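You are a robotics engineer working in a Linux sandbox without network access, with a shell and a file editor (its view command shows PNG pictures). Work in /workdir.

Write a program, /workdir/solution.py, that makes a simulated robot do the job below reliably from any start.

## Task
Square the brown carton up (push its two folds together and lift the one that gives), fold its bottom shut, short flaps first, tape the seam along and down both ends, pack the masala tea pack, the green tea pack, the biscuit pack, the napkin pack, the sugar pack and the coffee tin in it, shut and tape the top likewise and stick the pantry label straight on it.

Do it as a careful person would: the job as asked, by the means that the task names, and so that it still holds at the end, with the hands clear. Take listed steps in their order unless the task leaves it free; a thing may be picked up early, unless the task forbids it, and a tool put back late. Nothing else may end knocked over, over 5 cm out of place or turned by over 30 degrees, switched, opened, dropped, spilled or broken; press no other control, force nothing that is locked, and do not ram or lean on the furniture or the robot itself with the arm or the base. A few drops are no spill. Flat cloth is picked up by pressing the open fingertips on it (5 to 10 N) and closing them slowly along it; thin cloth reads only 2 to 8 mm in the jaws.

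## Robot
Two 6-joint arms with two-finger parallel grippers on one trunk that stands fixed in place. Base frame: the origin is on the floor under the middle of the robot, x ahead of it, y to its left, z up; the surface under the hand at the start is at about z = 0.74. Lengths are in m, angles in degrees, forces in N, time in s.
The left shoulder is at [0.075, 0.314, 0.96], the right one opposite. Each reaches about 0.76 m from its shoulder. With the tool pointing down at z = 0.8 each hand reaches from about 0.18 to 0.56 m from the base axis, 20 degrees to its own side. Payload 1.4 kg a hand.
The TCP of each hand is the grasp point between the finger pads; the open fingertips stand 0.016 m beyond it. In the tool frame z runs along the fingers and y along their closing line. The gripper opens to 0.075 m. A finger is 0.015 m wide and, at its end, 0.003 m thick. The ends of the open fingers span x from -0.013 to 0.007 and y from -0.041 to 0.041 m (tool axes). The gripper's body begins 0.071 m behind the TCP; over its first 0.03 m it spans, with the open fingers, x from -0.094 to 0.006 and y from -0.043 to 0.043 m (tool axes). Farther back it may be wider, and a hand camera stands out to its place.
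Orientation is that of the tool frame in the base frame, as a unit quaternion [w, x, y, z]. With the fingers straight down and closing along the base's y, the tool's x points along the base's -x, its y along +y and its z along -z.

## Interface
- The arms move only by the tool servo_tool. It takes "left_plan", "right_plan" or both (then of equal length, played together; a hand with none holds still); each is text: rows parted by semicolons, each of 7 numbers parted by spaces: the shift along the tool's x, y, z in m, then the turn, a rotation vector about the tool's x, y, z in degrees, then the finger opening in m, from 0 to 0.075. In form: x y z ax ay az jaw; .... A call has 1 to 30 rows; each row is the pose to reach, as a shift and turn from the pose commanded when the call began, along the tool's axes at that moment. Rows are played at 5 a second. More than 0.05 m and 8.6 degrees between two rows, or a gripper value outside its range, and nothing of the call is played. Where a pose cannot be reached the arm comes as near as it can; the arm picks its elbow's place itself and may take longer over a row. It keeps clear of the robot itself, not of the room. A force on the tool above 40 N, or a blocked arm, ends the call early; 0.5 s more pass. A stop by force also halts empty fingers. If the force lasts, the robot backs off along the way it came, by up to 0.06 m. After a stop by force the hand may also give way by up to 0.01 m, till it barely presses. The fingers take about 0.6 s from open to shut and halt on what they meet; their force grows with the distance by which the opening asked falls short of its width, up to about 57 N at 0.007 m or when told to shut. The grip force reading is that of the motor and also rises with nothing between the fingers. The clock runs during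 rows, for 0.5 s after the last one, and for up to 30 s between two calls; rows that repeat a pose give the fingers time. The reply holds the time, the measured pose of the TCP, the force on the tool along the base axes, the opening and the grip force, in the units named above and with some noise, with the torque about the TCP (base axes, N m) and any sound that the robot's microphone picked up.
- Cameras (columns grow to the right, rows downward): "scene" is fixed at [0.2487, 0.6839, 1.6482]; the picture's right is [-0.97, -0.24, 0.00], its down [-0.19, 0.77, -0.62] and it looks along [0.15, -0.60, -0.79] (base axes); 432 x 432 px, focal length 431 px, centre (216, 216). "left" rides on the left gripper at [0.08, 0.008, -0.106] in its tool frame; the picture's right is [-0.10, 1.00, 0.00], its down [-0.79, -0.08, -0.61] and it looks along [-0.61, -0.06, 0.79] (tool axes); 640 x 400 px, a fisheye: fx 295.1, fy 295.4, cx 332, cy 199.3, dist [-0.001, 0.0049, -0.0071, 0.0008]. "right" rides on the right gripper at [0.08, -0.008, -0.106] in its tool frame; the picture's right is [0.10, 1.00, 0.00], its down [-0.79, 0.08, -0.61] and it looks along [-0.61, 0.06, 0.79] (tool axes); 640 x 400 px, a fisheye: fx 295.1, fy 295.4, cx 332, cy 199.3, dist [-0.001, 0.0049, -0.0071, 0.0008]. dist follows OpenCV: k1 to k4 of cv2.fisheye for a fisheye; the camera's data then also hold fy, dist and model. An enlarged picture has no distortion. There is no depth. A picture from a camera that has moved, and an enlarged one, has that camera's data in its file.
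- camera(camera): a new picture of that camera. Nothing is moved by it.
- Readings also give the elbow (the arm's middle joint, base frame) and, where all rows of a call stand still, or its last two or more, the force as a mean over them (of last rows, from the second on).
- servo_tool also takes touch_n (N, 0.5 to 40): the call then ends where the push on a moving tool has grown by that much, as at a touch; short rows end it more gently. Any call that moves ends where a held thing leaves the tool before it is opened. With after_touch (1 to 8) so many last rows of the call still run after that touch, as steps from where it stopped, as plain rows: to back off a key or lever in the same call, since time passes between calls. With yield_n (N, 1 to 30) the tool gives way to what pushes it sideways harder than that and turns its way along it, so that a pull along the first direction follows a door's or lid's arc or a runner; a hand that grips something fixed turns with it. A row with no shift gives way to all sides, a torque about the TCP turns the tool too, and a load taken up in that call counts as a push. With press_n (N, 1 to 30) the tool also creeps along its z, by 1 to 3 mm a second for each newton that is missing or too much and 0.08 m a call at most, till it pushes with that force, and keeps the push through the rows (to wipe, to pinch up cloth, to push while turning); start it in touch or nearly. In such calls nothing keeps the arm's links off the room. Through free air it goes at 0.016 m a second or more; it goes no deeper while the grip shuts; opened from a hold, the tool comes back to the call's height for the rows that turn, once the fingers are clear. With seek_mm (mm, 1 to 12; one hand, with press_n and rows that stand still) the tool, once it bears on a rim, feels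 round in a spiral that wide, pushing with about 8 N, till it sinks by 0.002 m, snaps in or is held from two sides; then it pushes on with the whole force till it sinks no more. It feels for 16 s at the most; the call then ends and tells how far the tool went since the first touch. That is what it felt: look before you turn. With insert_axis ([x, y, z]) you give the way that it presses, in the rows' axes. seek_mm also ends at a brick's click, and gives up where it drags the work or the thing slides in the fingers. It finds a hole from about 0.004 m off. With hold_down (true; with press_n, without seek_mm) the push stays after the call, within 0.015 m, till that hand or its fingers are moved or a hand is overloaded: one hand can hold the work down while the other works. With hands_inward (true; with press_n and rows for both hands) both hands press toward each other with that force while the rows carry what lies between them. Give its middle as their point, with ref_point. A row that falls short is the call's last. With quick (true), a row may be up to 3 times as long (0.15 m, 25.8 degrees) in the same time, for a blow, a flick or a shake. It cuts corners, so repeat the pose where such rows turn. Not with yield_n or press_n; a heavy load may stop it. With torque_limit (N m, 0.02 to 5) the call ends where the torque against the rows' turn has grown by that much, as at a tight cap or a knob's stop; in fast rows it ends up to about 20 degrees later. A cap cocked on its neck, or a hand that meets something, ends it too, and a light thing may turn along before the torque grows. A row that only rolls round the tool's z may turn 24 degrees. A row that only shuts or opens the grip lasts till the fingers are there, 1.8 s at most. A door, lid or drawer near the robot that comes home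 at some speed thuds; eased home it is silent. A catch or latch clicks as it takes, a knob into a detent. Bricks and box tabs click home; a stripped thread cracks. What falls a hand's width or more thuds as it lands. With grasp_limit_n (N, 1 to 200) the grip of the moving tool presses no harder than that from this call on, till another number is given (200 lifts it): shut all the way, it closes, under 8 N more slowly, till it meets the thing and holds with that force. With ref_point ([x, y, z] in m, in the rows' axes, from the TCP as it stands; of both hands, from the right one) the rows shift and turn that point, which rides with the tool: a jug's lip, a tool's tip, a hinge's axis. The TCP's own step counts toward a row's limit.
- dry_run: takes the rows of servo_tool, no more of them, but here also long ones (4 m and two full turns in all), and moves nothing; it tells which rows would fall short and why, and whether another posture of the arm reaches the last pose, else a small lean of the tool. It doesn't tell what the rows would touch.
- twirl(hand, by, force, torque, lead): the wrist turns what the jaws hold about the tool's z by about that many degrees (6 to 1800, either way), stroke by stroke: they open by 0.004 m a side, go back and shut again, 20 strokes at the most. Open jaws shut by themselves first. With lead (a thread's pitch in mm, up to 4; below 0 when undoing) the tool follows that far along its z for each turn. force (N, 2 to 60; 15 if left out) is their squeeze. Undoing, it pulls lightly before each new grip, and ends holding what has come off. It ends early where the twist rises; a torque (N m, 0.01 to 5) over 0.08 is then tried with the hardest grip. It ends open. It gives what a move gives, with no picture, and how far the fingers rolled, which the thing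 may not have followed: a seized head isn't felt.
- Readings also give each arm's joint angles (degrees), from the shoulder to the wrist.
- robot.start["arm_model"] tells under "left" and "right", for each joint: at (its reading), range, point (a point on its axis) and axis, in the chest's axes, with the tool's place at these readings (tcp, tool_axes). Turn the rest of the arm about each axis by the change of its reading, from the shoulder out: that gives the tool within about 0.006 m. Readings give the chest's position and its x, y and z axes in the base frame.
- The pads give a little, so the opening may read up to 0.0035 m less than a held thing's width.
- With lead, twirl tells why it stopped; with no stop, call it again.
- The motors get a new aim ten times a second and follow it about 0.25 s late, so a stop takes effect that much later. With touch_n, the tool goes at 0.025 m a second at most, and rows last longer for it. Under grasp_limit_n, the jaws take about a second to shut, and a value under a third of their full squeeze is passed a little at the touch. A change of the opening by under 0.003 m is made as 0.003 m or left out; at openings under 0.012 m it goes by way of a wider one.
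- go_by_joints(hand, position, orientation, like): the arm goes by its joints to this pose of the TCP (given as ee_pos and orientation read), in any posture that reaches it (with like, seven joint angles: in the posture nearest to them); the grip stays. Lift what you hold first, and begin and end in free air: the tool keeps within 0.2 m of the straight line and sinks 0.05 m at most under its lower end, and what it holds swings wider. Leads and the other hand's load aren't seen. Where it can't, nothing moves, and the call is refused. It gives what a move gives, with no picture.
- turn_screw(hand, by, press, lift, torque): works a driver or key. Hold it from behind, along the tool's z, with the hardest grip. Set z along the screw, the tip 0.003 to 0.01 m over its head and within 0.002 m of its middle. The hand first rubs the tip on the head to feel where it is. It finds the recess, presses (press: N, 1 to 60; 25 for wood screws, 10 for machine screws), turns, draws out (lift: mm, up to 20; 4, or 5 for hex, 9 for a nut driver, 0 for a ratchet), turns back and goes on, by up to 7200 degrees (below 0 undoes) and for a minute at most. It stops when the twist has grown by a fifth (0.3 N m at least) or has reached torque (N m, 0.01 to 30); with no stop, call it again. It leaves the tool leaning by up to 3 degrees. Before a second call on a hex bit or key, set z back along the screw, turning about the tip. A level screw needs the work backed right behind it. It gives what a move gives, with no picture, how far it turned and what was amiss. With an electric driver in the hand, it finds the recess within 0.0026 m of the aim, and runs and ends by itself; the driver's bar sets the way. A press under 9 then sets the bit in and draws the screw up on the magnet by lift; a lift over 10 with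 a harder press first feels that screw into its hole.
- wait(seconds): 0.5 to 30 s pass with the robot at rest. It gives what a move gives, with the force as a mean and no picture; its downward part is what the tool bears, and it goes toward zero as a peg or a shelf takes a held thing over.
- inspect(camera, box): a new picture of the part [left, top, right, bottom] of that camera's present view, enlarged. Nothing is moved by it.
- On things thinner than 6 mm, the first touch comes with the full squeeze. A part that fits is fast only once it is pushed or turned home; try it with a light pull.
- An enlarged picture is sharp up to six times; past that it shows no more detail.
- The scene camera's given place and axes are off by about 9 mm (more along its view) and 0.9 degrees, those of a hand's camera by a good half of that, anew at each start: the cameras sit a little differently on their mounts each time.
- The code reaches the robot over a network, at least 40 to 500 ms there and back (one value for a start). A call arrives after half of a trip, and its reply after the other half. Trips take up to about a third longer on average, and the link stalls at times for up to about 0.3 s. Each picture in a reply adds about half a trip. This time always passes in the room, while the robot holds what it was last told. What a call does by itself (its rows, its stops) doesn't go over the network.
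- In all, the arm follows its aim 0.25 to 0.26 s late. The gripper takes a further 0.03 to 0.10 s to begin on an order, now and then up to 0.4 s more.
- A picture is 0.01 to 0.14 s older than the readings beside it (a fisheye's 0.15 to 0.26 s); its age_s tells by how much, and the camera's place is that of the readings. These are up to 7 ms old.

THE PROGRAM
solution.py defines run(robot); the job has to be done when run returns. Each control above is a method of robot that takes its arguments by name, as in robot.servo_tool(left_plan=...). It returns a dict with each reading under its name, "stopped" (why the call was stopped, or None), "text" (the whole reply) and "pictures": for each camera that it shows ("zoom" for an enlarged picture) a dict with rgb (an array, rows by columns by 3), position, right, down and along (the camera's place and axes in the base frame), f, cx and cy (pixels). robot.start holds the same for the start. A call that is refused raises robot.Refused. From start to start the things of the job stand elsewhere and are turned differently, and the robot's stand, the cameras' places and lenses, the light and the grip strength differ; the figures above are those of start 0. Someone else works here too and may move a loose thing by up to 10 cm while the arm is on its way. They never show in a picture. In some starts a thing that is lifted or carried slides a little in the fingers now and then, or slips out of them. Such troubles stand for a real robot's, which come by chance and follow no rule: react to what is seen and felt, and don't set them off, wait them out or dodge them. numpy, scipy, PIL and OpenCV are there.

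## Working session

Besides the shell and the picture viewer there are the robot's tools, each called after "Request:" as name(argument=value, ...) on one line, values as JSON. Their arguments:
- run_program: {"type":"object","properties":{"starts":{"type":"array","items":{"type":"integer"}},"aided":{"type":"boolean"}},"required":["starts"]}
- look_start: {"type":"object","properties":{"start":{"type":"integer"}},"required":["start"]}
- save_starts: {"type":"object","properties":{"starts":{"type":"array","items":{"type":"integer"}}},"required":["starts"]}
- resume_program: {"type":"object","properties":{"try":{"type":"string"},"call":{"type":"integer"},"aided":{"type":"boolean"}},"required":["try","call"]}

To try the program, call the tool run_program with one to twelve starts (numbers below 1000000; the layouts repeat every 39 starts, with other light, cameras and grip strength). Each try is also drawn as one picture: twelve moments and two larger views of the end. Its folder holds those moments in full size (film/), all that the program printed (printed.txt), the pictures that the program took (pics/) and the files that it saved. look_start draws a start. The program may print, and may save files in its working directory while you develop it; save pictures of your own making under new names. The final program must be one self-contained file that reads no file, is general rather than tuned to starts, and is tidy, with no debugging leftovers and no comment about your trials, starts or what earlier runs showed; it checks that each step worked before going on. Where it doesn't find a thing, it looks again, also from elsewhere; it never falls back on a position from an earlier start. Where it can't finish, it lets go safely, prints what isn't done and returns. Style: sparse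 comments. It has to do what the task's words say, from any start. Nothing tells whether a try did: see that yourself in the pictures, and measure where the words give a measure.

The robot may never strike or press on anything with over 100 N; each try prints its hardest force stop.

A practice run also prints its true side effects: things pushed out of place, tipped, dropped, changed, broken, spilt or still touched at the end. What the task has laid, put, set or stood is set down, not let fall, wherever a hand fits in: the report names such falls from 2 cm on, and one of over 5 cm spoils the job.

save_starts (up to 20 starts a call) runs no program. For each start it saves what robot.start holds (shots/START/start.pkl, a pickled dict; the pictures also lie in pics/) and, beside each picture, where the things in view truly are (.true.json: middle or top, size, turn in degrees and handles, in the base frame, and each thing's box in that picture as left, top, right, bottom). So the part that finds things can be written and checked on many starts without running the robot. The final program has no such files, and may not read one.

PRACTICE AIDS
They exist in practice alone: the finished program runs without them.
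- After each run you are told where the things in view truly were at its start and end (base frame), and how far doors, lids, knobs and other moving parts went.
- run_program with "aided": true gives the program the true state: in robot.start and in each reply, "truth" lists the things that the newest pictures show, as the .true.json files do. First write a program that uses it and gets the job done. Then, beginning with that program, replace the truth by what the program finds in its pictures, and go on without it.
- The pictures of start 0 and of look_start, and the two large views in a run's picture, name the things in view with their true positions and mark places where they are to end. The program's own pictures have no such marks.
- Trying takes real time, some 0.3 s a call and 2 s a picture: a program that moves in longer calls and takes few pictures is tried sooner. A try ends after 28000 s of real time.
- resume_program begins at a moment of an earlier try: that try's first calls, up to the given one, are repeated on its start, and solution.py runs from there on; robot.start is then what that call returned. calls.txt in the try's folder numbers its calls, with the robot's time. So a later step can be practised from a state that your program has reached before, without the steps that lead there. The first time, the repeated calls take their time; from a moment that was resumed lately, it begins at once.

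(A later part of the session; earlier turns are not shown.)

```bash
cd /workdir && cat src/m_label.py && cat src/e_carton.py
```

```text
PINCH, DROOP = -0.042, 14
PEELING = ((-0.055, 0.012), (-0.072, 0.04), (-0.085, 0.085), (-0.085, 0.125))


def label_pinch(label, way, along=PINCH, up=0.0):
    """The hand's pose with its fingertips above and below a spot on the label's middle line."""
    pitch, swerve, flip = way
    R = label.R @ rot(Y, pitch)
    R = frame(R @ rot(Z, swerve) @ X, y=flip * R[:, 2])
    return Pose(label @ vec(along, 0, up) - R @ TIP, R)


def label_place(carton, side):
    """On a long flap, beside the seam and along it."""
    return carton.pose @ Pose(vec(side * 0.043, -0.01, CARD / 2), rot(Z, 90))


def laying(place, way, slope):
    """The hand's pose with the label's free end at its place and the rest rising at this slope."""
    return label_pinch(place, (25, *way[1:]), 0.057 - 0.1 * cosd(slope), 0.1 * sind(slope))


def fit_label(sight, guess, steps):
    """Fits the label's outline. The steps are those of its place and of its turns about its own axes."""
    def pose(x):
        return guess @ Pose(x[:3], from_rotvec(np.radians(x[3:])))

    def evidence(p):
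        return 2 * np.clip(p.light / 0.3 + 0.3, 0, 1) * (np.linalg.norm(p.tint, axis=2) < 0.3) - 1

    fit = Fit(sight.patches(guess.p, 0.1, 200), evidence, lambda x: [pose(x) @ LABEL], [np.zeros(6)], steps)
    return pose(fit.x), fit.quality


def plan_label(rig, scene):
    """The way to pinch the label and the flap to stick it on, with which both taking and laying are easy."""
    boxes, options = scene.boxes('label', 'carton'), []
    for way in itertools.product((25, 32, 40, 48, 18), (0, -15, 15, -30, 30), (1, -1)):
        poses = [label_pinch(scene.label, way, *step) for step in ((-0.095, 0.015), (PINCH, 0), PEELING[-1])]
        taking = min(ease(rig, 'right', p, scene.boxes('label'), shape=hand_shape(0.04)) for p in poses) - abs(way[0] - 25) / 4 - abs(way[1]) / 6
        for side in (1, -1):
            poses = [laying(label_place(scene.carton, side), way, slope) for slope in (4, 55)]
            options.append((taking + min(ease(rig, 'right', p, boxes) for p in poses), way, side))
    score, way, side = max(options, key=lambda o: o[0]); print('label plan',round(score),way,side)
    if score < -60:
        raise Failed('the label is out of reach')
    return way, side


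def take_label(rig, scene, way):
    """Pinches the end of the label that overhangs the feeder and peels the label off. False if it was not there."""
    rest(rig, scene, 'left')
    rig.travel('right', label_pinch(scene.label, way, -0.095, 0.015), scene.boxes(), jaw=0.04)
    label, quality = fit_label(Sight(rig, [rig.look('right')]), scene.label, (0.005, 0.005, 0.003, 0, 0, 4)); print('label',label,quality,rig.robot.T['pantry label']['centre'])
    if quality < 0.7 or np.linalg.norm(label.p - scene.label.p) > 0.03:
        return False
    rig.move(right=label_pinch(label, way, -0.075), speed=0.06)
    rig.move(right=label_pinch(label, way).shifted(rig.settle('right', label_pinch(label, way, -0.075))), speed=0.04)
    trim = rig.settle('right', label_pinch(label, way))
    rig.move(right=[0.02, 0.01, 0.0, 0.0, 0.0], grasp_limit_n=30); ls(rig,'shut')
    rig.move(right=[label_pinch(label, way, *step).shifted(trim) for step in PEELING], speed=0.04); ls(rig,'peeled')
    return True


def show_label(rig, scene, way, place):
    """Brings the label over its place and looks how it hangs. Returns the way that it is truly held, or None."""
    hanging = label_pinch(Pose(0 * Z), (-DROOP, *way[1:])).inv()
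    rig.load['right'] = np.c_[hanging @ np.array([(0, 0, 0), (0.035, 0.015, 0), (0.035, -0.015, 0)]), (0.04, 0.03, 0.03)]
    rig.travel('right', laying(place, way, 42).shifted(0.045 * Z), scene.boxes('label'), speed=0.1, spin=25)
    guess = rig.pose('right') @ hanging
    rig.travel('left', vantage(rig, 'left', guess @ LABEL, scene.boxes(), guess.R[:, 2]), scene.boxes(), jaw=OPEN)
    seen, quality = fit_label(Sight(rig, [rig.look('left')]), guess, (0.005, 0.005, 0, 0, 4, 4)); print('hanging',guess,seen,quality); ls(rig,'hang')
    askew = yaw_of(guess.inv() @ seen)
    return (way[0], way[1] - askew * (abs(askew) > 4), way[2]) if quality > 0.5 else None


def dab(rig, place, along, force=0.0, up=0.0):
    """The command with which the left fingertips press on the label."""
    point = place @ vec(along, 0, up)
    return rig.arm['left'].braced(against(point, Z, place.R @ rot(Y, 20) @ frame(-Z, x=X)), [(point, force * Z)])


def lay_label(rig, scene, way, place):
    """The free end touches first. The left hand holds it while the right one lets go, then presses it on all over."""
    rig.travel('left', dab(rig, place, 0.08, 0, 0.07), scene.boxes(), jaw=0.0)
    above = laying(place, way, 42).shifted(0.015 * Z)
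    rig.move(right=above, speed=0.05)
    trim = rig.settle('right', above)
    rig.move(right=[laying(place, way, slope).shifted(trim) for slope in (42, 34, 26, 18, 10, 5)], speed=0.03); ls(rig,'laid')
    rig.move(left=[dab(rig, place, along, *push) for along in (0.045, 0.015) for push in ((0, 0.012), (0,), (7,), (7,), (0,))][:-1], speed=0.05)
    held, rig.load['right'] = rig.cmd['right'].shifted(0.003 * Z), None
    rig.move(right=[(held, 0.012)] * 3 + [held.shifted(-0.035 * place.R[:, 0]), held @ Pose(-0.08 * Z)], speed=0.03); ls(rig,'free')
    rest(rig, scene, 'right')
    rig.move(left=[dab(rig, place, 0.015), dab(rig, place, 0.015, 0, 0.012)], speed=0.05)
    for jaw, spots in ((0.0, np.linspace(0.052, -0.052, 9)), (0.054, np.linspace(-0.052, 0.052, 7))):
        rig.move(left=[(dab(rig, place, along, *push), jaw) for along in spots for push in ((0, 0.012), (0,), (7,), (7,), (0,), (0, 0.012))], speed=0.08); ls(rig,'dabbed')
    rig.move(left=dab(rig, place, 0.052, 0, 0.05))


def stick_label(rig, scene):
    bring(rig, scene, scene.bench, near=0.03, askew=8)
    for _ in range(4):
        way, side = plan_label(rig, scene)
        place = label_place(scene.carton, side)
        if take_label(rig, scene, way) and (way := show_label(rig, scene, way, place)):
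            break
        rig.load['right'] = None
        scene.label = scene.sure('label', find_label(look_round(rig, scene, (2, 4, 5, 6), ['right'])))
    else:
        raise Failed('the label could not be taken')
    scene.label = None
    lay_label(rig, scene, way, place)
    place = label_place(see_carton(rig, scene), side)
    seen, quality = fit_label(scene.sight, place, (0.005, 0.005, 0, 0, 0, 4)); print('stuck',place,seen,quality); ls(rig,'end')
    if quality < 0.5 or angle(seen.R, place.R) > 8:
        raise Failed('the label does not sit straight on the carton')


LONG, WIDE, HIGH, FLAP, CARD = 0.2535, 0.1735, 0.101, 0.085, 0.0035
SIDES = ('near', 'far', 'left', 'right')
LYING = rot(Y, -90)


class Carton:
    """Its frame is at the middle of the rim that is up or faces the robot: z out of that end, y along the long walls."""

    def __init__(self, pose, skew=0.0, flaps=None, shut=False):
        self.pose, self.skew, self.shut = pose, skew, shut
        self.flaps = dict.fromkeys(SIDES, 0.0) | (flaps or {})
        self.depth = HIGH + (0.002 if shut else FLAP)

    def at(self, pose):
        return Carton(pose, self.skew, self.flaps, self.shut)

    def moved(self, dx, dy, turn):
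        return self.at(Pose(self.pose.p + (dx, dy, 0), rot(Z, turn) @ self.pose.R))

    def skewed(self, skew):
        """The carton leaning by this much; a wall that lies on the table stays in place."""
        shift = WIDE / 2 * self.pose.R[2, 0] * vec(cosd(skew) - cosd(self.skew), sind(skew) - sind(self.skew), 0)
        return Carton(self.pose @ Pose(shift), skew, self.flaps, self.shut)

    def renamed(self):
        """The same carton, with its sides named anew after it was turned half round."""
        flaps = {side: self.flaps[SIDES[k ^ 1]] for k, side in enumerate(SIDES)}
        return Carton(self.pose @ Pose(0 * Z, rot(Z, 180)), self.skew, flaps, self.shut)

    def lying(self):
        return self.pose.R[2, 2] < 0.5

    def middle(self):
        return self.pose @ (-HIGH / 2 * Z)

    def yaw(self):
        return math.degrees(math.atan2(-self.pose.R[0, 1], self.pose.R[1, 1]))

    def hinge(self, side):
        """The middle of a wall's rim, the outward direction and half the wall's length."""
        x, y, z = self.pose.R.T
        across = cosd(self.skew) * x + sind(self.skew) * y
        s = 1 if side in ('far', 'left') else -1
        if side in ('near', 'far'):
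            return self.pose.p + s * WIDE / 2 * across, s * x, LONG / 2
        return self.pose.p + s * LONG / 2 * y, s * cross(z, across), WIDE / 2

    def boxes(self, but=None):
        boxes, z = [], self.pose.R[:, 2]
        for side in SIDES:
            middle, out, half = self.hinge(side)
            boxes.append((Pose(middle - self.depth / 2 * z, frame(z, x=out)), vec(0.002, half, self.depth / 2)))
            up = cosd(self.flaps[side]) * z - sind(self.flaps[side]) * out
            if side != but:
                boxes.append((Pose(middle + FLAP / 2 * up, frame(up, y=cross(z, out))), vec(0.002, half, FLAP / 2)))
        return boxes

    def outline(self):
        """The convex parts that make up what is seen of it."""
        parts, rim, z = [], [], self.pose.R[:, 2]
        for side in SIDES:
            middle, out, half = self.hinge(side)
            ends = middle + CARD / 2 * out + np.outer((1, -1), cross(z, out)) * half
            parts.append(np.vstack([ends, ends + FLAP * (cosd(self.flaps[side]) * z - sind(self.flaps[side]) * out)]))
            rim += [ends, ends - self.depth * z]
        return parts + [np.vstack(rim)]


def find_carton(sight, guess, skews=None, flaps=()):
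    """Fits the carton's outline, and with it its skew (from any of these) and the angles of these flaps."""
    def carton(x):
        c = guess.skewed(x[3]).moved(*x[:3])
        c.flaps.update(zip(flaps, x[4:]))
        return c

    def evidence(p):
        card = p.like('card', 'orange') if guess.flaps['near'] > 80 or guess.shut else p.like('card')
        return 2 * card - 1 + p.dark * (1 - card)

    patches = sight.patches(guess.middle(), 0.25, 288, 6)
    rest = vec(*[guess.flaps[side] for side in flaps])
    shifts = ((0, 0), (0.04, 0), (-0.04, 0), (0, 0.04), (0, -0.04))
    fit = Fit(patches, evidence, lambda x: carton(x).outline(),
              [(*d, turn, skew, *rest) for d in shifts for turn in (0, -12, 12) for skew in skews or [guess.skew]],
              [0.01, 0.01, 4, 4 * bool(skews)] + [10] * len(flaps), lambda x: 1e-7 * np.sum((x[4:] - rest) ** 2))
    return carton(fit.x), fit.quality
```

```bash
cd /workdir && tail -22 runs/104_start41/log.txt | cut -c1-260; echo; tail -25 runs/104_start40/log.txt | cut -c1-260; echo; tail -22 runs/104_start56/log.txt | cut -c1-220
```

```text
  cut a24 tcp[-88, -25, -9] true[29, 140, 84] C[350, -11, 843] F [1, 0, -6] snap 
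STOP c970 ['tape_once', 'put_gun', 'travel'] stopped in row 24 (right hand): the held thing left the tool; the commanded pose is now the measured one [[-62, 29, 113, 33, 64, 99]]
t2552 c984 see_carton q0.96 at [0.366, -0.028, 0.792] yaw 4.9 err [0, 0, 1] -0.2 skew 0.0/-0.2 [90, 90, 85, 88] bb=90 bt=90 ft=90 lt=90 rt=90 
taped 1.0 1.0
[strip4 call 987 t=2558 real 2286]
t2570 c993 grasp_gun True w 0.0219 gun [0.428, -0.596, 0.769] 31 err [2, 4] 0.6 
[gun call 997 t=2578 real 2300]
label plan 0 (25, 0, 1) 1
label [0.5869, -0.3464, 0.8148] x[1.0, 0.01, 0.0] z[0.0, 0.0, 1.0] 0.8655402 [0.583, -0.345, 0.815]
  shut ([0.587, -0.345, 0.823], -89.0, 0, [0.076, 0.114, 0.0], [0.815, 0.83], 'inhand', [-1, 15, 52]) l F[0, 1, 0] w0.075 r F[-2, 0, 2] w0.0004 [] 
  peeled ([0.53, -0.341, 0.909], -89.0, 38, [0.076, 0.114, 0.0], [0.876, 0.942], 'inhand', [1, -11, 53]) l F[1, 0, 0] w0.075 r F[1, 1, -1] w0.0004 [] 
hanging [0.4086, -0.0203, 0.9327] x[-0.06, 0.78, -0.62] z[-0.05, 0.62, 0.78] [0.4064, -0.025, 0.9363] x[-0.1, 0.84, -0.53] z[-0.04, 0.53, 0.85] 0.4930535
  hang ([0.408, -0.024, 0.933], 5.0, 39, [0.076, 0.114, 0.0], [0.9, 0.966], 'inhand', [-2, -11, 53]) l F[0, 0, 0] w0.075 r F[-1, 0, 0] w0.0004 [] 
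Trying again to stick the label on: the label was not found.
t2641 c1022 see_carton q0.86 at [0.365, -0.027, 0.792] yaw 5.1 err [0, 1, 1] -0.0 skew 0.0/-0.2 [90, 90, 85, 88] bb=90 bt=90 ft=90 lt=90 rt=90 
label plan 0 (25, 0, 1) 1
label [0.5465, -0.3281, 0.8522] x[0.97, -0.24, 0.0] z[0.0, 0.0, 1.0] 0.55842465 [0.384, -0.16, 0.844]
Trying again to stick the label on: the label was not found.
t2680 c1038 see_carton q0.89 at [0.365, -0.026, 0.792] yaw 5.2 err [0, 2, 1] 0.1 skew 0.0/-0.2 [90, 90, 85, 88] bb=90 bt=90 ft=90 lt=90 rt=90 
label plan 0 (25, 0, 1) 1
label [0.5569, -0.327, 0.8501] x[0.99, -0.14, 0.0] z[0.0, 0.0, 1.0] 0.59197557 [0.384, -0.16, 0.844]
[('attempt', 'return step(rig, scene)'), ('stick_label', "scene.label = scene.sure('label', find_label(look_round(rig,"), ('sure', "raise Failed(f'the {name} was not found')")] Failed('the label was not found')

t2000 c812 see_carton q0.87 at [0.417, -0.027, 0.792] yaw 0.4 err [-5, 0, 1] -0.6 skew 0.0/2.1 [0, 0, 45, 24] fb=90 lt=20 rt=18 
  press 54 [(1.7, 2), (1.7, 1)] l F[1, 3, 4] w0.0 r F[-1, -3, 4] w0.0 M [0.422, -0.027, 0.792] rv [-127, -1, -127] th 88 lt=49 rb=90 rt=48 
  press 66 [(1.7, 1), (1.7, 2)] l F[-4, 3, 3] w0.0 r F[0, -2, 5] w0.0 M [0.422, -0.027, 0.792] rv [-127, -1, -127] th 88 lt=60 rb=90 rt=60 
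  press 78 [(1.7, 3), (1.7, 3)] l F[0, 2, 5] w0.0 r F[-2, -2, 3] w0.0 M [0.422, -0.027, 0.792] rv [-127, -1, -127] th 88 lt=71 rb=90 rt=70 
  held {'left': ('left', 145), 'right': ('right', 122)} lag [-1, -4] l F[-1, -3, 6] w0.0 r F[-1, 1, 3] w0.0 M [0.422, -0.027, 0.792] rv [-127, -1, -127] th 88 bb=90 lb=90 lt=120 rb=90 rt=141 
  rest l F[-1, 0, -1] w0.0 r F[-2, 1, -1] w0.0 M [0.422, -0.027, 0.792] rv [-127, -1, -127] th 88 lt=72 rb=90 rt=86 
t2054 c825 see_carton q0.92 at [0.418, -0.028, 0.792] yaw 0.8 err [-5, -1, 1] -0.1 skew 0.0/2.2 [0, 0, 87, 73] fb=90 lb=90 lt=72 rt=86 
  pinned l F[0, -1, -1] w0.0 r F[-1, -2, 2] w0.0 M [0.423, -0.027, 0.792] rv [-127, -1, -127] th 88 fb=90 lb=90 lt=96 
fold far -23 [0.5041, 0.0033, 0.843] x[-0.47, 0.29, -0.84] z[0.43, -0.75, -0.5] 44
  far 1.0 0.056 l F[2, 0, 4] w0.0 r F[0, 0, 2] w0.0 M [0.422, -0.027, 0.792] rv [-127, -1, -127] th 88 bt=3 fb=90 lb=90 lt=97 
  far 2.8 0.041 l F[1, 0, 6] w0.0 r F[0, 1, 2] w0.0 M [0.419, -0.027, 0.792] rv [-127, -3, -126] th 88 bt=12 fb=90 lb=90 lt=97 rt=86 
  far 2.8 0.024 l F[4, 0, 8] w0.0 r F[0, 0, 3] w0.0 M [0.418, -0.027, 0.792] rv [-126, -4, -126] th 89 bt=24 lb=90 lt=97 rt=87 
  far 2.2 -0.006 l F[3, -3, 5] w0.0 r F[1, 0, 2] w0.0 M [0.416, -0.026, 0.792] rv [-126, -4, -126] th 89 bt=46 lb=90 lt=97 rt=88 
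  unpinned l F[-2, 0, -1] w0.0 r F[-2, 0, -1] w0.0 M [0.416, -0.026, 0.792] rv [-126, -4, -126] th 89 bt=21 lb=90 lt=80 rt=86 
t2096 c841 see_carton q0.93 at [0.414, -0.026, 0.792] yaw 1.5 err [-2, 0, 1] -1.9 skew 0.0/1.3 [1, 24, 87, 85] bt=21 fb=90 lt=80 rt=86 
[tshort call 842 t=2099 real 1866]
fold near -9 [0.3275, -0.0282, 0.843] x[-0.71, -0.61, 0.35] z[0.0, -0.5, -0.87] 41
stop -15 [0.5102, -0.0321, 0.8345] x[-0.97, -0.22, -0.13] z[0.0, 0.5, -0.87]
  near 2.2 0.051 l F[-10, 8, 16] w0.0 r F[10, 0, 6] w0.0 M [0.403, -0.032, 0.792] rv [-123, -9, -123] th 89 bb=90 bt=24 ft=12 lb=90 lt=82 
  near 3.2 0.048 l F[-12, 10, 19] w0.0 r F[8, -2, 5] w0.0 M [0.403, -0.032, 0.792] rv [-123, -10, -123] th 89 bb=90 bt=24 ft=14 lb=90 lt=82 
  near 4.2 0.041 l F[-9, 6, 22] w0.0 r F[13, -2, 6] w0.0 M [0.403, -0.033, 0.792] rv [-123, -10, -123] th 90 bb=90 bt=24 ft=19 lb=90 lt=83 
STOP c853 ['fold_long', 'fold_pair', 'crease_flap'] stopped in row 2 (left hand): the force on the tool passed its limit at 40 N (the readings are from after the stop); the commanded pose is now the measured one [[34, 29, 93, 41, 63, 84], [21, 68, 39, 66, 62, 
  near 5.2 0.010 l F[1, -2, 3] w0.0 r F[6, 2, 0] w0.0 M [0.403, -0.034, 0.792] rv [-123, -10, -123] th 90 bb=90 bt=23 ft=47 lb=90 lt=87 rt=87 stopped in row 2 (left hand): the force on the too
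Trying again to fold the long top flaps: no free way for the right hand.
[('see_carton', 'scene.sight = look_round(rig, scene) if wider else overview('), ('overview', 'rig.travel(hand, vantage(rig, hand, points, scene.boxes()), '), ('travel', "raise Failed(f'no free way for the {hand} hand')")] Failed('no free way for the right han

stop 3 [0.3684, 0.1115, 0.8362] x[-0.5, -0.75, 0.43] z[0.0, -0.5, -0.87]
  right 2.2 -0.004 l F[0, 0, 0] w0.0 r F[-2, -4, 3] w0.0 M [0.386, -0.033, 0.792] rv [-127, -1, -127] th 89 lt=46 rb=90 rt=20 
t2083 c846 see_carton q0.86 at [0.381, -0.035, 0.792] yaw 1.9 err [-5, -1, 1] 1.0 skew 0.0/0.9 [0, 0, 24, 12] lb=90 lt=24 rt=20 
fold right -5 [0.3851, -0.1614, 0.843] x[-0.02, -1.0, 0.09] z[0.33, -0.09, -0.94] 42
stop 3 [0.3746, 0.1081, 0.8362] x[-0.5, -0.75, 0.43] z[0.0, -0.5, -0.87]
  right 2.2 -0.003 l F[3, 0, 0] w0.0 r F[-1, -3, 1] w0.0 M [0.386, -0.037, 0.792] rv [-127, -1, -127] th 89 lb=90 lt=46 rt=20 
t2114 c859 see_carton q0.87 at [0.381, -0.038, 0.792] yaw 1.6 err [-5, -1, 1] 0.9 skew 0.0/0.9 [0, 0, 24, 12] lb=90 lt=24 rt=20 
Trying again to fold the short top flaps: the right flap could not be creased.
t2128 c865 see_carton q0.86 at [0.381, -0.039, 0.792] yaw 1.7 err [-6, -1, 1] 1.0 skew 0.0/0.9 [0, 0, 24, 12] lb=90 lt=24 rt=20 
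fold right -5 [0.3846, -0.1653, 0.843] x[-0.02, -1.0, 0.09] z[0.33, -0.09, -0.94] 42
stop 3 [0.3752, 0.1043, 0.8362] x[-0.5, -0.75, 0.43] z[0.0, -0.5, -0.87]
  right 2.2 -0.004 l F[1, 0, 0] w0.0 r F[-2, -3, 2] w0.0 M [0.387, -0.041, 0.792] rv [-127, -1, -127] th 89 lb=90 lt=47 rt=20 
t2159 c878 see_carton q0.86 at [0.382, -0.043, 0.792] yaw 1.7 err [-5, -2, 1] 1.1 skew 0.0/0.9 [0, 0, 24, 15] lb=90 lt=25 rt=20 
fold right -5 [0.3859, -0.1698, 0.843] x[-0.02, -1.0, 0.09] z[0.33, -0.09, -0.94] 42
stop 3 [0.3764, 0.0998, 0.8362] x[-0.5, -0.75, 0.43] z[0.0, -0.5, -0.87]
  right 2.2 -0.005 l F[0, 1, -1] w0.0 r F[-2, -3, 2] w0.0 M [0.387, -0.044, 0.792] rv [-127, -1, -127] th 89 lb=90 lt=47 rt=20 
t2191 c891 see_carton q0.86 at [0.381, -0.043, 0.792] yaw 1.3 err [-6, 1, 1] 0.8 skew 0.0/0.9 [0, 0, 25, 12] lb=90 lt=25 rt=20 
fold right -5 [0.3841, -0.1701, 0.843] x[-0.02, -1.0, 0.09] z[0.33, -0.09, -0.94] 42
stop 3 [0.3768, 0.0996, 0.8362] x[-0.5, -0.75, 0.43] z[0.0, -0.5, -0.87]
  right 2.2 -0.005 l F[-3, 1, 2] w0.0 r F[1, -2, 3] w0.0 M [0.387, -0.045, 0.792] rv [-127, -1, -127] th 89 lb=90 lt=47 rt=20 
t2222 c904 see_carton q0.86 at [0.383, -0.043, 0.792] yaw 0.9 err [-4, 2, 1] 0.4 skew 0.0/0.9 [0, 0, 25, 13] lb=90 lt=25 rt=20 
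[('attempt', 'return step(rig, scene)'), ('fold_top_short', "fold_pair(rig, scene, {'left': ('left', DOUBLED), 'right': ("), ('fold_pair', "raise Failed(f'the {jobs[hand][0]} flap could not be creased")] Failed('the righ
```

```bash
cd /workdir && cat src/i_turn.py && grep -h -o "w0\.000[0-9]*\|w0\.0 " runs/10[234]*/log.txt | sort | uniq -c; for s in 47 50 55; do grep -E "unpinned|  near [0-9]" runs/104_start$s/log.txt | tail -3 | cut -c1-170; done
```

```text
LEANS = np.array([rot(Z, az) @ rot(Y, -tilt) @ frame(-Z, x=-X) @ rot(Z, roll)
                  for az in range(-90, 91, 15) for tilt in range(10, 71, 10) for roll in range(-150, 151, 15)])


def ease(rig, hand, pose, boxes, others=(), shape=hand_shape(0.0)):
    """0 for a pose well within reach and clear of everything, less for a tight one."""
    q, reach = rig.arm[hand].solve(pose)
    if reach < 4:
        return -99
    balls = rig.arm[hand].balls(q, shape)
    room = min([gap(balls[18:], boxes + FRAME)] + [gap_between(balls, b) for b in others])
    return min(reach - 15, 0) + 1000 * min(room - 0.018, 0)


def plan_tips(rig, hand, side, path, spot, axis, swings):
    """The hand's pose along a path of the carton, with its shut fingertips on a spot of a wall.
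    They grip only with their outer edge, so the closing line lies in the plane of the tool's tilt."""
    def at(R, swing, t, away=0.0):
        c = path(t)
        middle, out, _ = c.hinge(side)
        point = middle + c.pose.R @ spot + (CARD / 2 + away) * out
        return against(point, out, rot(axis, np.interp(t, (0, 0.5, 1), swing)) @ R), point, out

    out = path(0.5).hinge(side)[1]
    boxes = {t: path(t).boxes() for t in (0, 0.5, 1)}
    best = (-25, None, None)
    for (k, swing), off, phase, s in itertools.product(enumerate(swings), (50, 57, 44), range(-100, 101, 10), (1, -1)):
        R = frame(-cosd(off) * out - sind(off) * rot(out, phase) @ Z, y=s * out)
        score = -abs(off - 50) / 3 - 4 * k - abs(phase) / 100
        for t in boxes:
            if score > best[0]:
                score += ease(rig, hand, at(R, swing, t)[0], boxes[t])
        best = max(best, (score, R, swing), key=lambda b: b[0])
    if best[1] is None:
        raise Failed('the carton is out of reach')
    if best[0]<-3: print('tips',hand,round(best[0]),best[2],Pose(0*Z,best[1]))
    return functools.partial(at, *best[1:])


def squeeze_along(rig, scene, path, spot, axis, swings, force):
    """Both hands squeeze the carton between their fingertips and take it along a path.
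    They turn about the axis by the first of the swings (angles at start, middle and end) that they can."""
    sides = sorted(SIDES, key=lambda side: -path(0.5).hinge(side)[1][1])[::3]
    tips = {hand: plan_tips(rig, hand, side, path, spot, axis, swings) for hand, side in zip(HANDS, sides)}

    def at(hand, t, away=0.0, push=0.0):
        pose, point, out = tips[hand](t, away)
        return rig.arm[hand].braced(pose, [(point, push * out)])

    meet(rig, scene, {h: at(h, 0, 0.025) for h in HANDS})
    rig.move(**{h: [at(h, 0), at(h, 0, 0, force)] for h in HANDS}, speed=0.05)
    steps = np.linspace(0, 1, 3 + round(angle(path(0).pose.R, path(1).pose.R) / 10))[1:]
    rig.move(**{h: [at(h, t, 0, force) for t in steps] for h in HANDS}, speed=0.06, spin=25)
    rig.move(**{h: [at(h, 1), at(h, 1, 0.03)] for h in HANDS}, speed=0.06)
    scene.carton = path(1)


def shove(rig, scene, dx, dy, turn):
    carton = scene.carton

    def path(t):
        c = carton.moved(0, 0, t * turn)
        return c.moved(*(carton.middle() - c.middle())[:2] + t * vec(dx, dy), 0)

    squeeze_along(rig, scene, path, -HIGH / 2 * Z, Z, [vec(-turn, 0, turn) * share for share in (0.5, 0.4, 0.3)], 4)


def tip_over(rig, scene):
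    """Rolls the carton over its far edge, with the fingertips on its end walls as an axle."""
    carton, spot = scene.carton, vec(-0.035, 0, -0.044)
    ahead, axis, _ = carton.pose.R.T
    edge = vec(WIDE / 2, 0, -carton.depth)

    def reach(a):
        return (rot(Y, a) @ (spot - edge))[0]

    def path(t):
        a = 90 * t
        slid = reach(a) - reach(0) - (reach(np.clip(a, 22, 72)) - reach(22))
        return carton.at(Pose(carton.pose @ edge - slid * ahead, rot(axis, a) @ carton.pose.R) @ Pose(-edge))

    squeeze_along(rig, scene, path, spot, axis, [(-lead, 0, 0) for lead in (48, 40, 30)], 7)
    scene.carton = Carton(Pose(scene.carton.pose @ (-HIGH * Z), rot(Z, carton.yaw()) @ LYING), shut=True)


def bring(rig, scene, goal, near=0.015, askew=5, **free):
    """Slides the carton till its middle and its yaw are those of the goal; half turns go clockwise."""
    for _ in range(9):
        yaw = scene.carton.yaw()
        miss, turn = (goal.p - scene.carton.middle())[:2], wrap(yaw_of(goal) - yaw + 60) - 60
        if np.linalg.norm(miss) < near and abs(turn) < askew:
            return
        way = math.copysign(1, turn)
        lag = 3 * (abs(turn) > 3)
        shove(rig, scene, *miss, way * (lag + min(abs(turn), 57 - (way * yaw + 12) % 45)))
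        see_carton(rig, scene, **free)
    raise Failed('the carton could not be brought into place')


def stand_up(rig, scene, goal):
    """Pinches the upper flap of the lying carton, swings that end up and sets the carton down."""
    carton = scene.carton
    crease = Pose(carton.hinge('far')[0], rot(Z, carton.yaw()))
    foot = crease @ vec(carton.depth, 0, -WIDE)

    def raised(a, lift=0.0):
        R = crease.R @ rot(Y, a)
        return Pose(foot - R @ vec(carton.depth, 0, -WIDE) + lift * Z, R)

    def carried(a, end, lift):
        p = raised(a, lift).p
        p[:2] = raised(15).p[:2] + (end - raised(15).p[:2]) * max((a - 15) / 75, 0) ** 1.5
        return Pose(p, raised(a).R)

    def pinch(K, pitch, way, jaw=0.0, back=0.0):
        R = K.R @ rot(Y, pitch)
        grip = K @ (-FLAP * X) + (0.03 - back) * R[:, 0] + max(jaw / 2 - 0.008, 0) * R[:, 2]
        return Pose(grip, frame(R @ rot(Z, way[0]) @ X, y=way[1] * R[:, 2]))

    def path(way, end):
        swing = [pinch(carried(a, end, 0.012), max(30 - a, 0) / 2, way) for a in (25, 40, 55, 70, 82, 90)]
        return [pinch(crease, 30, way, 0.06, 0.05), pinch(crease, 30, way, 0.06), pinch(raised(15), 15, way)] + swing + [pinch(carried(90, end, -0.004), 0, way)]

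    options = []
    for hand, swerve, flip, short in itertools.product(HANDS, (-40, -30, -20, 20, 30, 40), (1, -1), (0, 0.02, 0.04)):
        end = goal.p[:2] + (WIDE / 2 - short) * crease.R[:2, 0]
        poses = path((swerve, flip), end)
        reach = rig.arm[hand].margin(*poses)
        if reach > 4:
            room = min(rig.clearance(hand, p, scene.boxes('carton'), 0.06) for p in poses[:3])
            options.append((min(reach, 12) + 1000 * min(room, 0.018) - 200 * short - abs(swerve) / 10, hand, poses, end))
    if not options:
        raise Failed('the flap to lift the carton by is out of reach')
    _, hand, poses, end = max(options, key=lambda o: o[0])
    rest(rig, scene, HANDS[hand == 'left'])
    rig.travel(hand, poses[0], scene.boxes(), jaw=0.06)
    rig.move(**{hand: poses[1]}, speed=0.06)
    rig.move(**{hand: [(poses[2], 0.012), 0.0, 0.0, 0.0, 0.0]}, speed=0.06, grasp_limit_n=25); rp(rig,'pinched')
    held = 0.0008 < rig.width(hand) < 0.007
    if held:
        rig.move(**{hand: poses[3:-1]}, speed=0.08, spin=25); rp(rig,'hang')
        rig.move(**{hand: poses[-1]}, speed=0.04); rp(rig,'down')
        scene.carton = carton.at(Pose([*goal.p[:2], TABLE + carton.depth], crease.R)).moved(*end - WIDE / 2 * crease.R[:2, 0] - goal.p[:2], 0)
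    else:
        rig.move(**{hand: (poses[1], 0.06)}, speed=0.06)
    away = rig.cmd[hand] @ Pose(-0.055 * Z)
    rig.move(**{hand: [0.035, 0.035, 0.035, away]}, speed=0.08)


def set_on_end(rig, scene, goal):
    for _ in range(5):
        lying = scene.carton
        if not lying.lying():
            return
        stand_up(rig, scene, goal)
        see_carton(rig, scene, lying, skews=None if lying.shut else (0,))
    raise Failed('the carton could not be stood up')


def lay_down(rig, scene):
    for _ in range(4):
        if scene.carton.lying():
            return
        bring(rig, scene, scene.bench, near=0.02, askew=6)
        standing = scene.carton
        tip_over(rig, scene)
        see_carton(rig, scene, standing)
    raise Failed('the carton could not be turned over')
    702 w0.0 
      1 w0.0001
     11 w0.0002
     23 w0.0003
     13 w0.0004
      3 w0.0005
      2 w0.0006
      4 w0.0007
      1 w0.0008
      6 w0.0009
  near 2.2 0.020 l F[-5, -2, 10] w0.0 r F[2, -1, -1] w0.0 M [0.364, -0.024, 0.792] rv [126, -2, 126] th 91 bb=90 bt=14 ft=24 lb=90 lt=82 rt=86 
  near 3.2 0.015 l F[-7, -3, 9] w0.0 r F[3, 1, -2] w0.0 M [0.365, -0.024, 0.792] rv [126, -2, 126] th 91 bb=90 bt=14 ft=27 lb=90 lt=83 rt=86 
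  near 4.2 -0.018 l F[-4, -3, 5] w0.0 r F[9, 2, -1] w0.0 M [0.361, -0.019, 0.792] rv [124, -5, 125] th 91 bb=90 bt=16 ft=54 lb=90 lt=87 rt=88 
  unpinned l F[-1, -1, 0] w0.0 r F[0, 0, -2] w0.0 M [0.362, -0.028, 0.792] rv [-126, -3, -126] th 90 bt=19 fb=90 lb=90 lt=81 rt=86 
  near 2.2 0.022 l F[-7, 4, 11] w0.0 r F[-6, -2, 0] w0.0 M [0.369, -0.033, 0.792] rv [-126, -4, -126] th 91 bb=90 bt=15 fb=90 ft=28 lb=90 lt=83 rt=86 
  near 3.2 -0.010 l F[-2, 0, 5] w0.0 r F[2, 0, -1] w0.0 M [0.369, -0.033, 0.792] rv [-126, -4, -126] th 91 bb=90 bt=15 fb=90 ft=52 lb=90 lt=87 rt=88 
  near 5.2 0.018 l F[-10, -2, 17] w0.0 r F[8, -2, 1] w0.0 M [0.383, -0.024, 0.792] rv [125, -5, 125] th 91 bt=10 ft=22 lb=90 lt=81 rb=90 rt=91 
  near 2.2 0.013 l F[-9, 5, 9] w0.0 r F[-1, -1, 0] w0.0 M [0.384, -0.032, 0.792] rv [127, -1, 127] th 92 bt=8 ft=35 lb=90 lt=83 rb=90 rt=90 
  near 3.2 -0.007 l F[-4, -1, 6] w0.0 r F[-3, -3, 0] w0.0 M [0.384, -0.032, 0.792] rv [127, 0, 127] th 92 bt=13 fb=90 ft=49 lb=90 lt=86 rt=90 
```

```bash
cd /workdir && cat src/g_goods.py
```

```text
SOFT = 11
TILTS = (0, 10, -10, 20, -20, 30, -30, 40)
AT_END = ((30, -0.021), (35, -0.016), (26, -0.024))
PACKING = {'masala tea pack': AT_END, 'green tea pack': AT_END, 'biscuit pack': AT_END,
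           'napkin pack': ((-1, 0.026), (-4, 0.02)), 'sugar pack': ((-1, 0.011), (-4, 0.005)), TIN: ((-2, 0), (1, 0.004))}


def twins(name, pose):
    """The poses in which a good looks the same."""
    return [pose @ Pose(0 * Z, rot(Z, a)) for a in range(0, 360, 30 if name == TIN else 180)]


def grip_on(name, tilt, offset=0.0, lean=0):
    """The hand's pose in a good's frame."""
    height, R = GOODS[name][1][2], rot(X, lean) @ leaned(0, tilt)
    return Pose(vec(offset, 0, height / 2 - min(0.021, height - 0.01)) - R @ TIP, R)


def opening(name, slack):
    return min(OPEN, GOODS[name][1][1] + 2 * slack)


def hold_at(rig, hand, name, pose, grip, boxes):
    """The hand's pose with this grip on a good that stands at this pose, or None if it doesn't fit there."""
    for twin in twins(name, pose):
        at = twin @ grip
        if all(rig.clearance(hand, at.shifted(up * Z), boxes, opening(name, 0.008)) > 0.007 for up in (0.06, 0)):
            return at
    return None


def ways_to_take(rig, hand, name, pose, boxes, leans=(0, 12, -12)):
    for lean, tilt in itertools.product(leans, TILTS):
        if hold_at(rig, hand, name, pose, grip_on(name, tilt, 0, lean), boxes):
            yield tilt, 0.0, lean


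def look_down(rig, hand, at, tilt, boxes):
    """A pose over this tilted one from which the camera sees a good's top."""
    poses = (Pose(at.p + 0.08 * Z, at.R @ rot(Y, max(tilt - less, 0))) for less in (5, 15, 25))
    return next((p for p in poses if rig.clearance(hand, p, boxes, OPEN) > 0.02), at.shifted(0.06 * Z))


def see_good(rig, scene, name, hand):
    """Looks at a good from where the hand is. True if it is about where it was thought to be."""
    old = scene.goods[name]
    others = [(pose, GOODS[n][1] / 2) for n, pose in scene.goods.items() if n != name]
    pose, quality = find_good(Sight(rig, [rig.look(hand)]), name, others, old)
    if quality < 0.55:
        find_again(rig, scene, name)
        return False
    scene.goods[name] = Pose(pose.p, old.R if name == TIN else pose.R)
    return np.linalg.norm(pose.p - old.p) < 0.025 and (name == TIN or abs(wrap(yaw_of(pose) - yaw_of(old), 180)) < 25)


def look_for(rig, scene, name):
    """Searches the table for a good and notes where it is. False if it isn't there."""
    for postures in ((1, 2, 4, 6), (0, 3, 5, 6)):
        sight = look_round(rig, scene, postures)
        sight.blank(scene.carton.outline() if scene.carton else [])
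        pose, quality = find_good(sight, name, scene.boxes(name, 'carton'))
        if quality > 0.55:
            scene.goods[name] = pose.shifted(SHEET_TOP * Z * scene.on_sheet(pose.p))
            return True
    return False


def find_again(rig, scene, name):
    if not look_for(rig, scene, name):
        raise Failed(f'the {name} was lost')


def undisturbed(rig, scene):
    """Looks whether the loose things still stand where they did, and notes where not."""
    sight, same = look_round(rig, scene), True
    for name, old in scene.goods.items():
        pose, quality = find_good(sight, name, scene.boxes(name), old)
        if quality > 0.7 and np.linalg.norm(pose.p - old.p) > 0.015:
            scene.goods[name], same = pose, False
    pose, quality = find_gun(sight, scene.boxes('gun'))
    if quality > 0.6 and np.linalg.norm(pose.p - scene.gun.p) > 0.02:
        scene.gun = pose
    return same


def pick(rig, scene, name, hand, way):
    """Takes a good and lifts it a little. Returns the grip, or None if the good has moved or was missed."""
    boxes, size = scene.boxes(name), GOODS[name][1]
    at = hold_at(rig, hand, name, scene.goods[name], grip_on(name, *way), boxes)
    rest(rig, scene, HANDS[hand == 'left'])
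    rig.travel(hand, look_down(rig, hand, at, way[0], boxes), scene.boxes(), jaw=OPEN)
    if not see_good(rig, scene, name, hand):
        return None
    at = min((twin @ grip_on(name, *way) for twin in twins(name, scene.goods[name])), key=lambda p: angle(p.R, at.R))
    jaw = next((j for j in (opening(name, 0.014), opening(name, 0.011)) if rig.clearance(hand, at, boxes, j) > 0.007), opening(name, 0.008))
    rig.move(**{hand: [at.shifted(0.06 * Z), (at.shifted(0.035 * Z), jaw)]}, speed=0.1)
    trim = rig.settle(hand, at.shifted(0.035 * Z), within=0.003)
    rig.move(**{hand: at.shifted(trim)}, speed=0.06)
    if not rig.ended and rig.pose(hand).p[2] < at.p[2] + 0.009:
        rig.settle(hand, at, within=0.003)
        rig.move(**{hand: [0.0] * 6}, grasp_limit_n=SOFT)
        if abs(rig.width(hand) - size[1]) < 0.008:
            grip = (at @ grip_on(name, *way).inv()).inv() @ Pose(rig.pose(hand).p, at.R)
            grip = Pose(grip.p * (1, 0, 1), grip_on(name, way[0]).R) if not way[2] else grip_on(name, *way[:2])
            rig.move(**{hand: rig.cmd[hand].shifted(0.06 * Z)}, speed=0.08)
            if holding(rig, hand, name):
                rig.load[hand] = np.c_[grip.inv() @ (CORNERS * (size / 2 - 0.006)), np.full(8, 0.006)]
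                return grip
    rig.move(**{hand: [jaw, jaw, at.shifted(0.07 * Z)]}, speed=0.1)
    return None


def holding(rig, hand, name):
    return rig.width(hand) > GOODS[name][1][1] - 0.012


def let_go(rig, hand, jaw):
    rig.load[hand] = None
    rig.move(**{hand: [jaw] * 4})


def put(rig, scene, name, hand, grip, goal):
    """Carries a good to a pose on the table and sets it down. False if it slipped out on the way."""
    boxes = scene.boxes(name)
    at = hold_at(rig, hand, name, goal, grip, boxes) or max((twin @ grip for twin in twins(name, goal)), key=lambda p: rig.clearance(hand, p, boxes))
    rig.travel(hand, at.shifted(0.06 * Z), boxes, speed=0.15)
    if not holding(rig, hand, name):
        rig.load[hand] = None
        find_again(rig, scene, name)
        return False
    rig.move(**{hand: at.shifted(0.015 * Z)}, speed=0.08)
    trim = rig.settle(hand, at.shifted(0.015 * Z), within=0.003)
    rig.move(**{hand: at.shifted(trim - 0.003 * Z)}, speed=0.04)
    let_go(rig, hand, opening(name, 0.008))
    rig.move(**{hand: at.shifted(0.06 * Z)}, speed=0.1)
    scene.goods[name] = goal
    return True


def free_spots(scene, name, zones, spacing):
    """Poses on the table, clear of these zones and with room for the fingers, the nearest first."""
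    size, here = GOODS[name][1], scene.goods[name].p
    spaces = [cv2.distanceTransform(free.astype(np.uint8), cv2.DIST_L2, 5) * 0.005 - size[1] / 2 - margin for free, margin in (
        (outside(scene.boxes(name)), spacing), (outside(zones) & (scene.inland(TABLETOP) > 0.006), 0.004))]
    space, spots = np.minimum(*spaces), []
    for yaw in (0,) if name == TIN else range(0, 180, 30):
        i, j = np.round((size[0] - size[1] + 0.01) / 0.01 * vec(cosd(yaw), sind(yaw))).astype(int)
        free = np.minimum.reduce([np.roll(space, (s * i, s * j), (0, 1)) for s in (-1, 0, 1)])[::2, ::2] > 0
        spots += [flat((*p[:2], yaw), TABLE + size[2] / 2) for p in TABLETOP[::2, ::2][free] if p[1] > 0 and math.hypot(p[0] - 0.06, p[1] - 0.3) < 0.57]
    return sorted(spots, key=lambda s: np.linalg.norm(s.p - here))


def handy(rig, name, pose, boxes):
    return next(ways_to_take(rig, 'left', name, pose, boxes, (0,)), None) is not None


def packing_way(rig, name, pose, boxes):
    """A grip on a good that stands here with which the left hand also fits into the carton."""
    return next(((*way, 0) for way in PACKING[name] if hold_at(rig, 'left', name, pose, grip_on(name, *way), boxes)), None)


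def plan_carry(rig, scene, name, spots, hands=HANDS):
    """The hand, its way of gripping and the goal with which a good gets to the first spot that will do."""
    boxes = scene.boxes(name)
    ways = [(hand, way) for hand in hands for way in itertools.islice(ways_to_take(rig, hand, name, scene.goods[name], boxes), 4)]
    for spot in spots if ways else ():
        for hand, way in ways:
            if hold_at(rig, hand, name, spot, grip_on(name, way[0]), boxes):
                return hand, way, spot
    return None


def fingertip_on(rig, hand, points, boxes):
    """The hand's axes for pressing its shut fingertips down on all of these points."""
    for tilt, roll in itertools.product((20, 30, 40, 50, 57, 64), (0, 60, -60, 90, -90)):
        R = leaned(heading(rig.arm[hand], points[0]), tilt, roll)
        if all(rig.clearance(hand, against(p, Z, R), boxes, tips=False) > 0.008 for p in (points[0] + 0.035 * Z, points[0], points[-1])):
            return R
    return None


def pressed_along(rig, hand, path, press, pull):
    """Commands under which the fingertips press down and then pull along a path."""
    way = unit(path[-1].p - path[0].p)
    return [rig.arm[hand].braced(p, [(p @ TIP, press * Z - (k > 0) * pull * way)]) for k, p in enumerate(path)]


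def plan_drag(rig, scene, name):
    """The hand, its axes and the goal with which a good is drawn to where it is easier to take."""
    start, boxes, size = scene.goods[name], scene.boxes(name), GOODS[name][1]
    outline = np.c_[CORNERS * (size / 2 - 0.012) * (1, 1, 0), np.full(8, 0.012)]
    outline = np.vstack([outline[::2], outline[::2] * (0, 1, 1, 1)])

    def room(pose):
        return gap(np.c_[pose @ outline[:, :3] - (size[2] / 2 - 0.003) * Z, outline[:, 3]], boxes)

    options = []
    for hand, heading in itertools.product(HANDS, range(90, 271, 15)):
        for far in np.arange(0.015, 0.25, 0.015):
            goal = start.shifted(far * rot(Z, heading) @ X)
            if room(goal) < min(0.008, room(start)) or scene.inland(goal.p) < 0.05:
                break
            reach = np.linalg.norm((goal.p - rig.arm[hand].base)[:2])
            if far > 0.025:
                options.append((max(reach, 0.47) + 0.15 * far + 0.02 * (hand == 'right') + max(0.03 - room(goal), 0), hand, goal))
    options.sort(key=lambda o: o[0])
    for sure in (True, False):
        for _, hand, goal in options[:150]:
            if not sure or next(ways_to_take(rig, hand, name, goal, boxes), None):
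                R = fingertip_on(rig, hand, [p @ (size[2] / 2 * Z) for p in (start, goal)], boxes)
                if R is not None:
                    return hand, R, goal
    return None


def drag(rig, scene, name, hand, R, goal):
    """Presses the shut fingertips on a good and draws it over the table."""
    top = GOODS[name][1][2] / 2 * Z
    rest(rig, scene, HANDS[hand == 'left'])
    rig.travel(hand, against(scene.goods[name].p + top + 0.03 * Z, Z, R), scene.boxes(), jaw=OPEN)
    if not see_good(rig, scene, name, hand):
        return
    start, way = scene.goods[name], goal.p - scene.goods[name].p
    above = against(start.p + top + 0.012 * Z - 0.005 * unit(way), Z, R)
    rig.move(**{hand: [0.0, 0.0, above]}, speed=0.08)
    rig.settle(hand, above, within=0.003)
    if rig.touch(hand, -Z, 0.035):
        at = rig.pose(hand)
        rig.move(**{hand: pressed_along(rig, hand, [at.shifted(t * way) for t in np.linspace(0, 1, 6)], 4, 1.5)}, speed=0.05)
        scene.goods[name] = start.shifted((rig.pose(hand).p - at.p) * (1, 1, 0))
    rig.move(**{hand: [rig.pose(hand), (rig.pose(hand).shifted(0.05 * Z), OPEN)]}, speed=0.08)
    see_good(rig, scene, name, hand)


def in_zones(name, pose, zones):
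    return not outside(zones)[~outside([(pose, GOODS[name][1] / 2 - 0.009)])].all()


def plan_clearing(rig, scene, name, zones, later):
    """The next move that brings a good nearer to a free spot where the left hand can take it later."""
    boxes = scene.boxes(name, 'carton') + later
    spots = (s for spacing in (0.03, 0.016) for s in free_spots(scene, name, zones, spacing) if s.p[1] > 0.21 or handy(rig, name, s, boxes))
    if plan := plan_carry(rig, scene, name, spots, ['left']):
        return plan
    if scene.goods[name].p[1] < 0.05 and not any(scene.on_sheet(p.p) for p in scene.goods.values()):
        z = TABLE + SHEET_TOP + GOODS[name][1][2] / 2
        spots = [flat((x, y, yaw), z) for x in (0.32, 0.35, 0.38, 0.29, 0.41, 0.44) for y in (0, -0.04) for yaw in (90, 60, 120, 0, 30, 150)]
        return plan_carry(rig, scene, name, (s for s in spots if scene.on_sheet(s.p, 0.05) and handy(rig, name, s, scene.boxes(name))), ['right'])
    return None


def clear(rig, scene, zones, later, urgent=None):
    """Moves the goods out of the zones, to where they can be taken while the boxes in later stand on the table."""
    for _ in range(24):
        if urgent:
            todo = [n for n, p in scene.goods.items() if in_zones(n, p, urgent)]
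        else:
            todo = [n for n, p in scene.goods.items()
                    if in_zones(n, p, zones) or p.p[1] < 0.2 and not handy(rig, n, p, scene.boxes(n, 'carton') + later)]
        if not todo:
            return
        todo.sort(key=lambda n: (not scene.on_sheet(scene.goods[n].p), -scene.goods[n].p[1]))
        for name in todo:
            if plan := plan_clearing(rig, scene, name, zones, later):
                if grip := pick(rig, scene, name, *plan[:2]):
                    put(rig, scene, name, plan[0], grip, plan[2])
                break
        else:
            name, plan = next(((n, plan) for n in todo if (plan := plan_drag(rig, scene, n))), (None, None))
            if plan is None:
                break
            drag(rig, scene, name, *plan)
    raise Failed('no room could be made for the carton')
```

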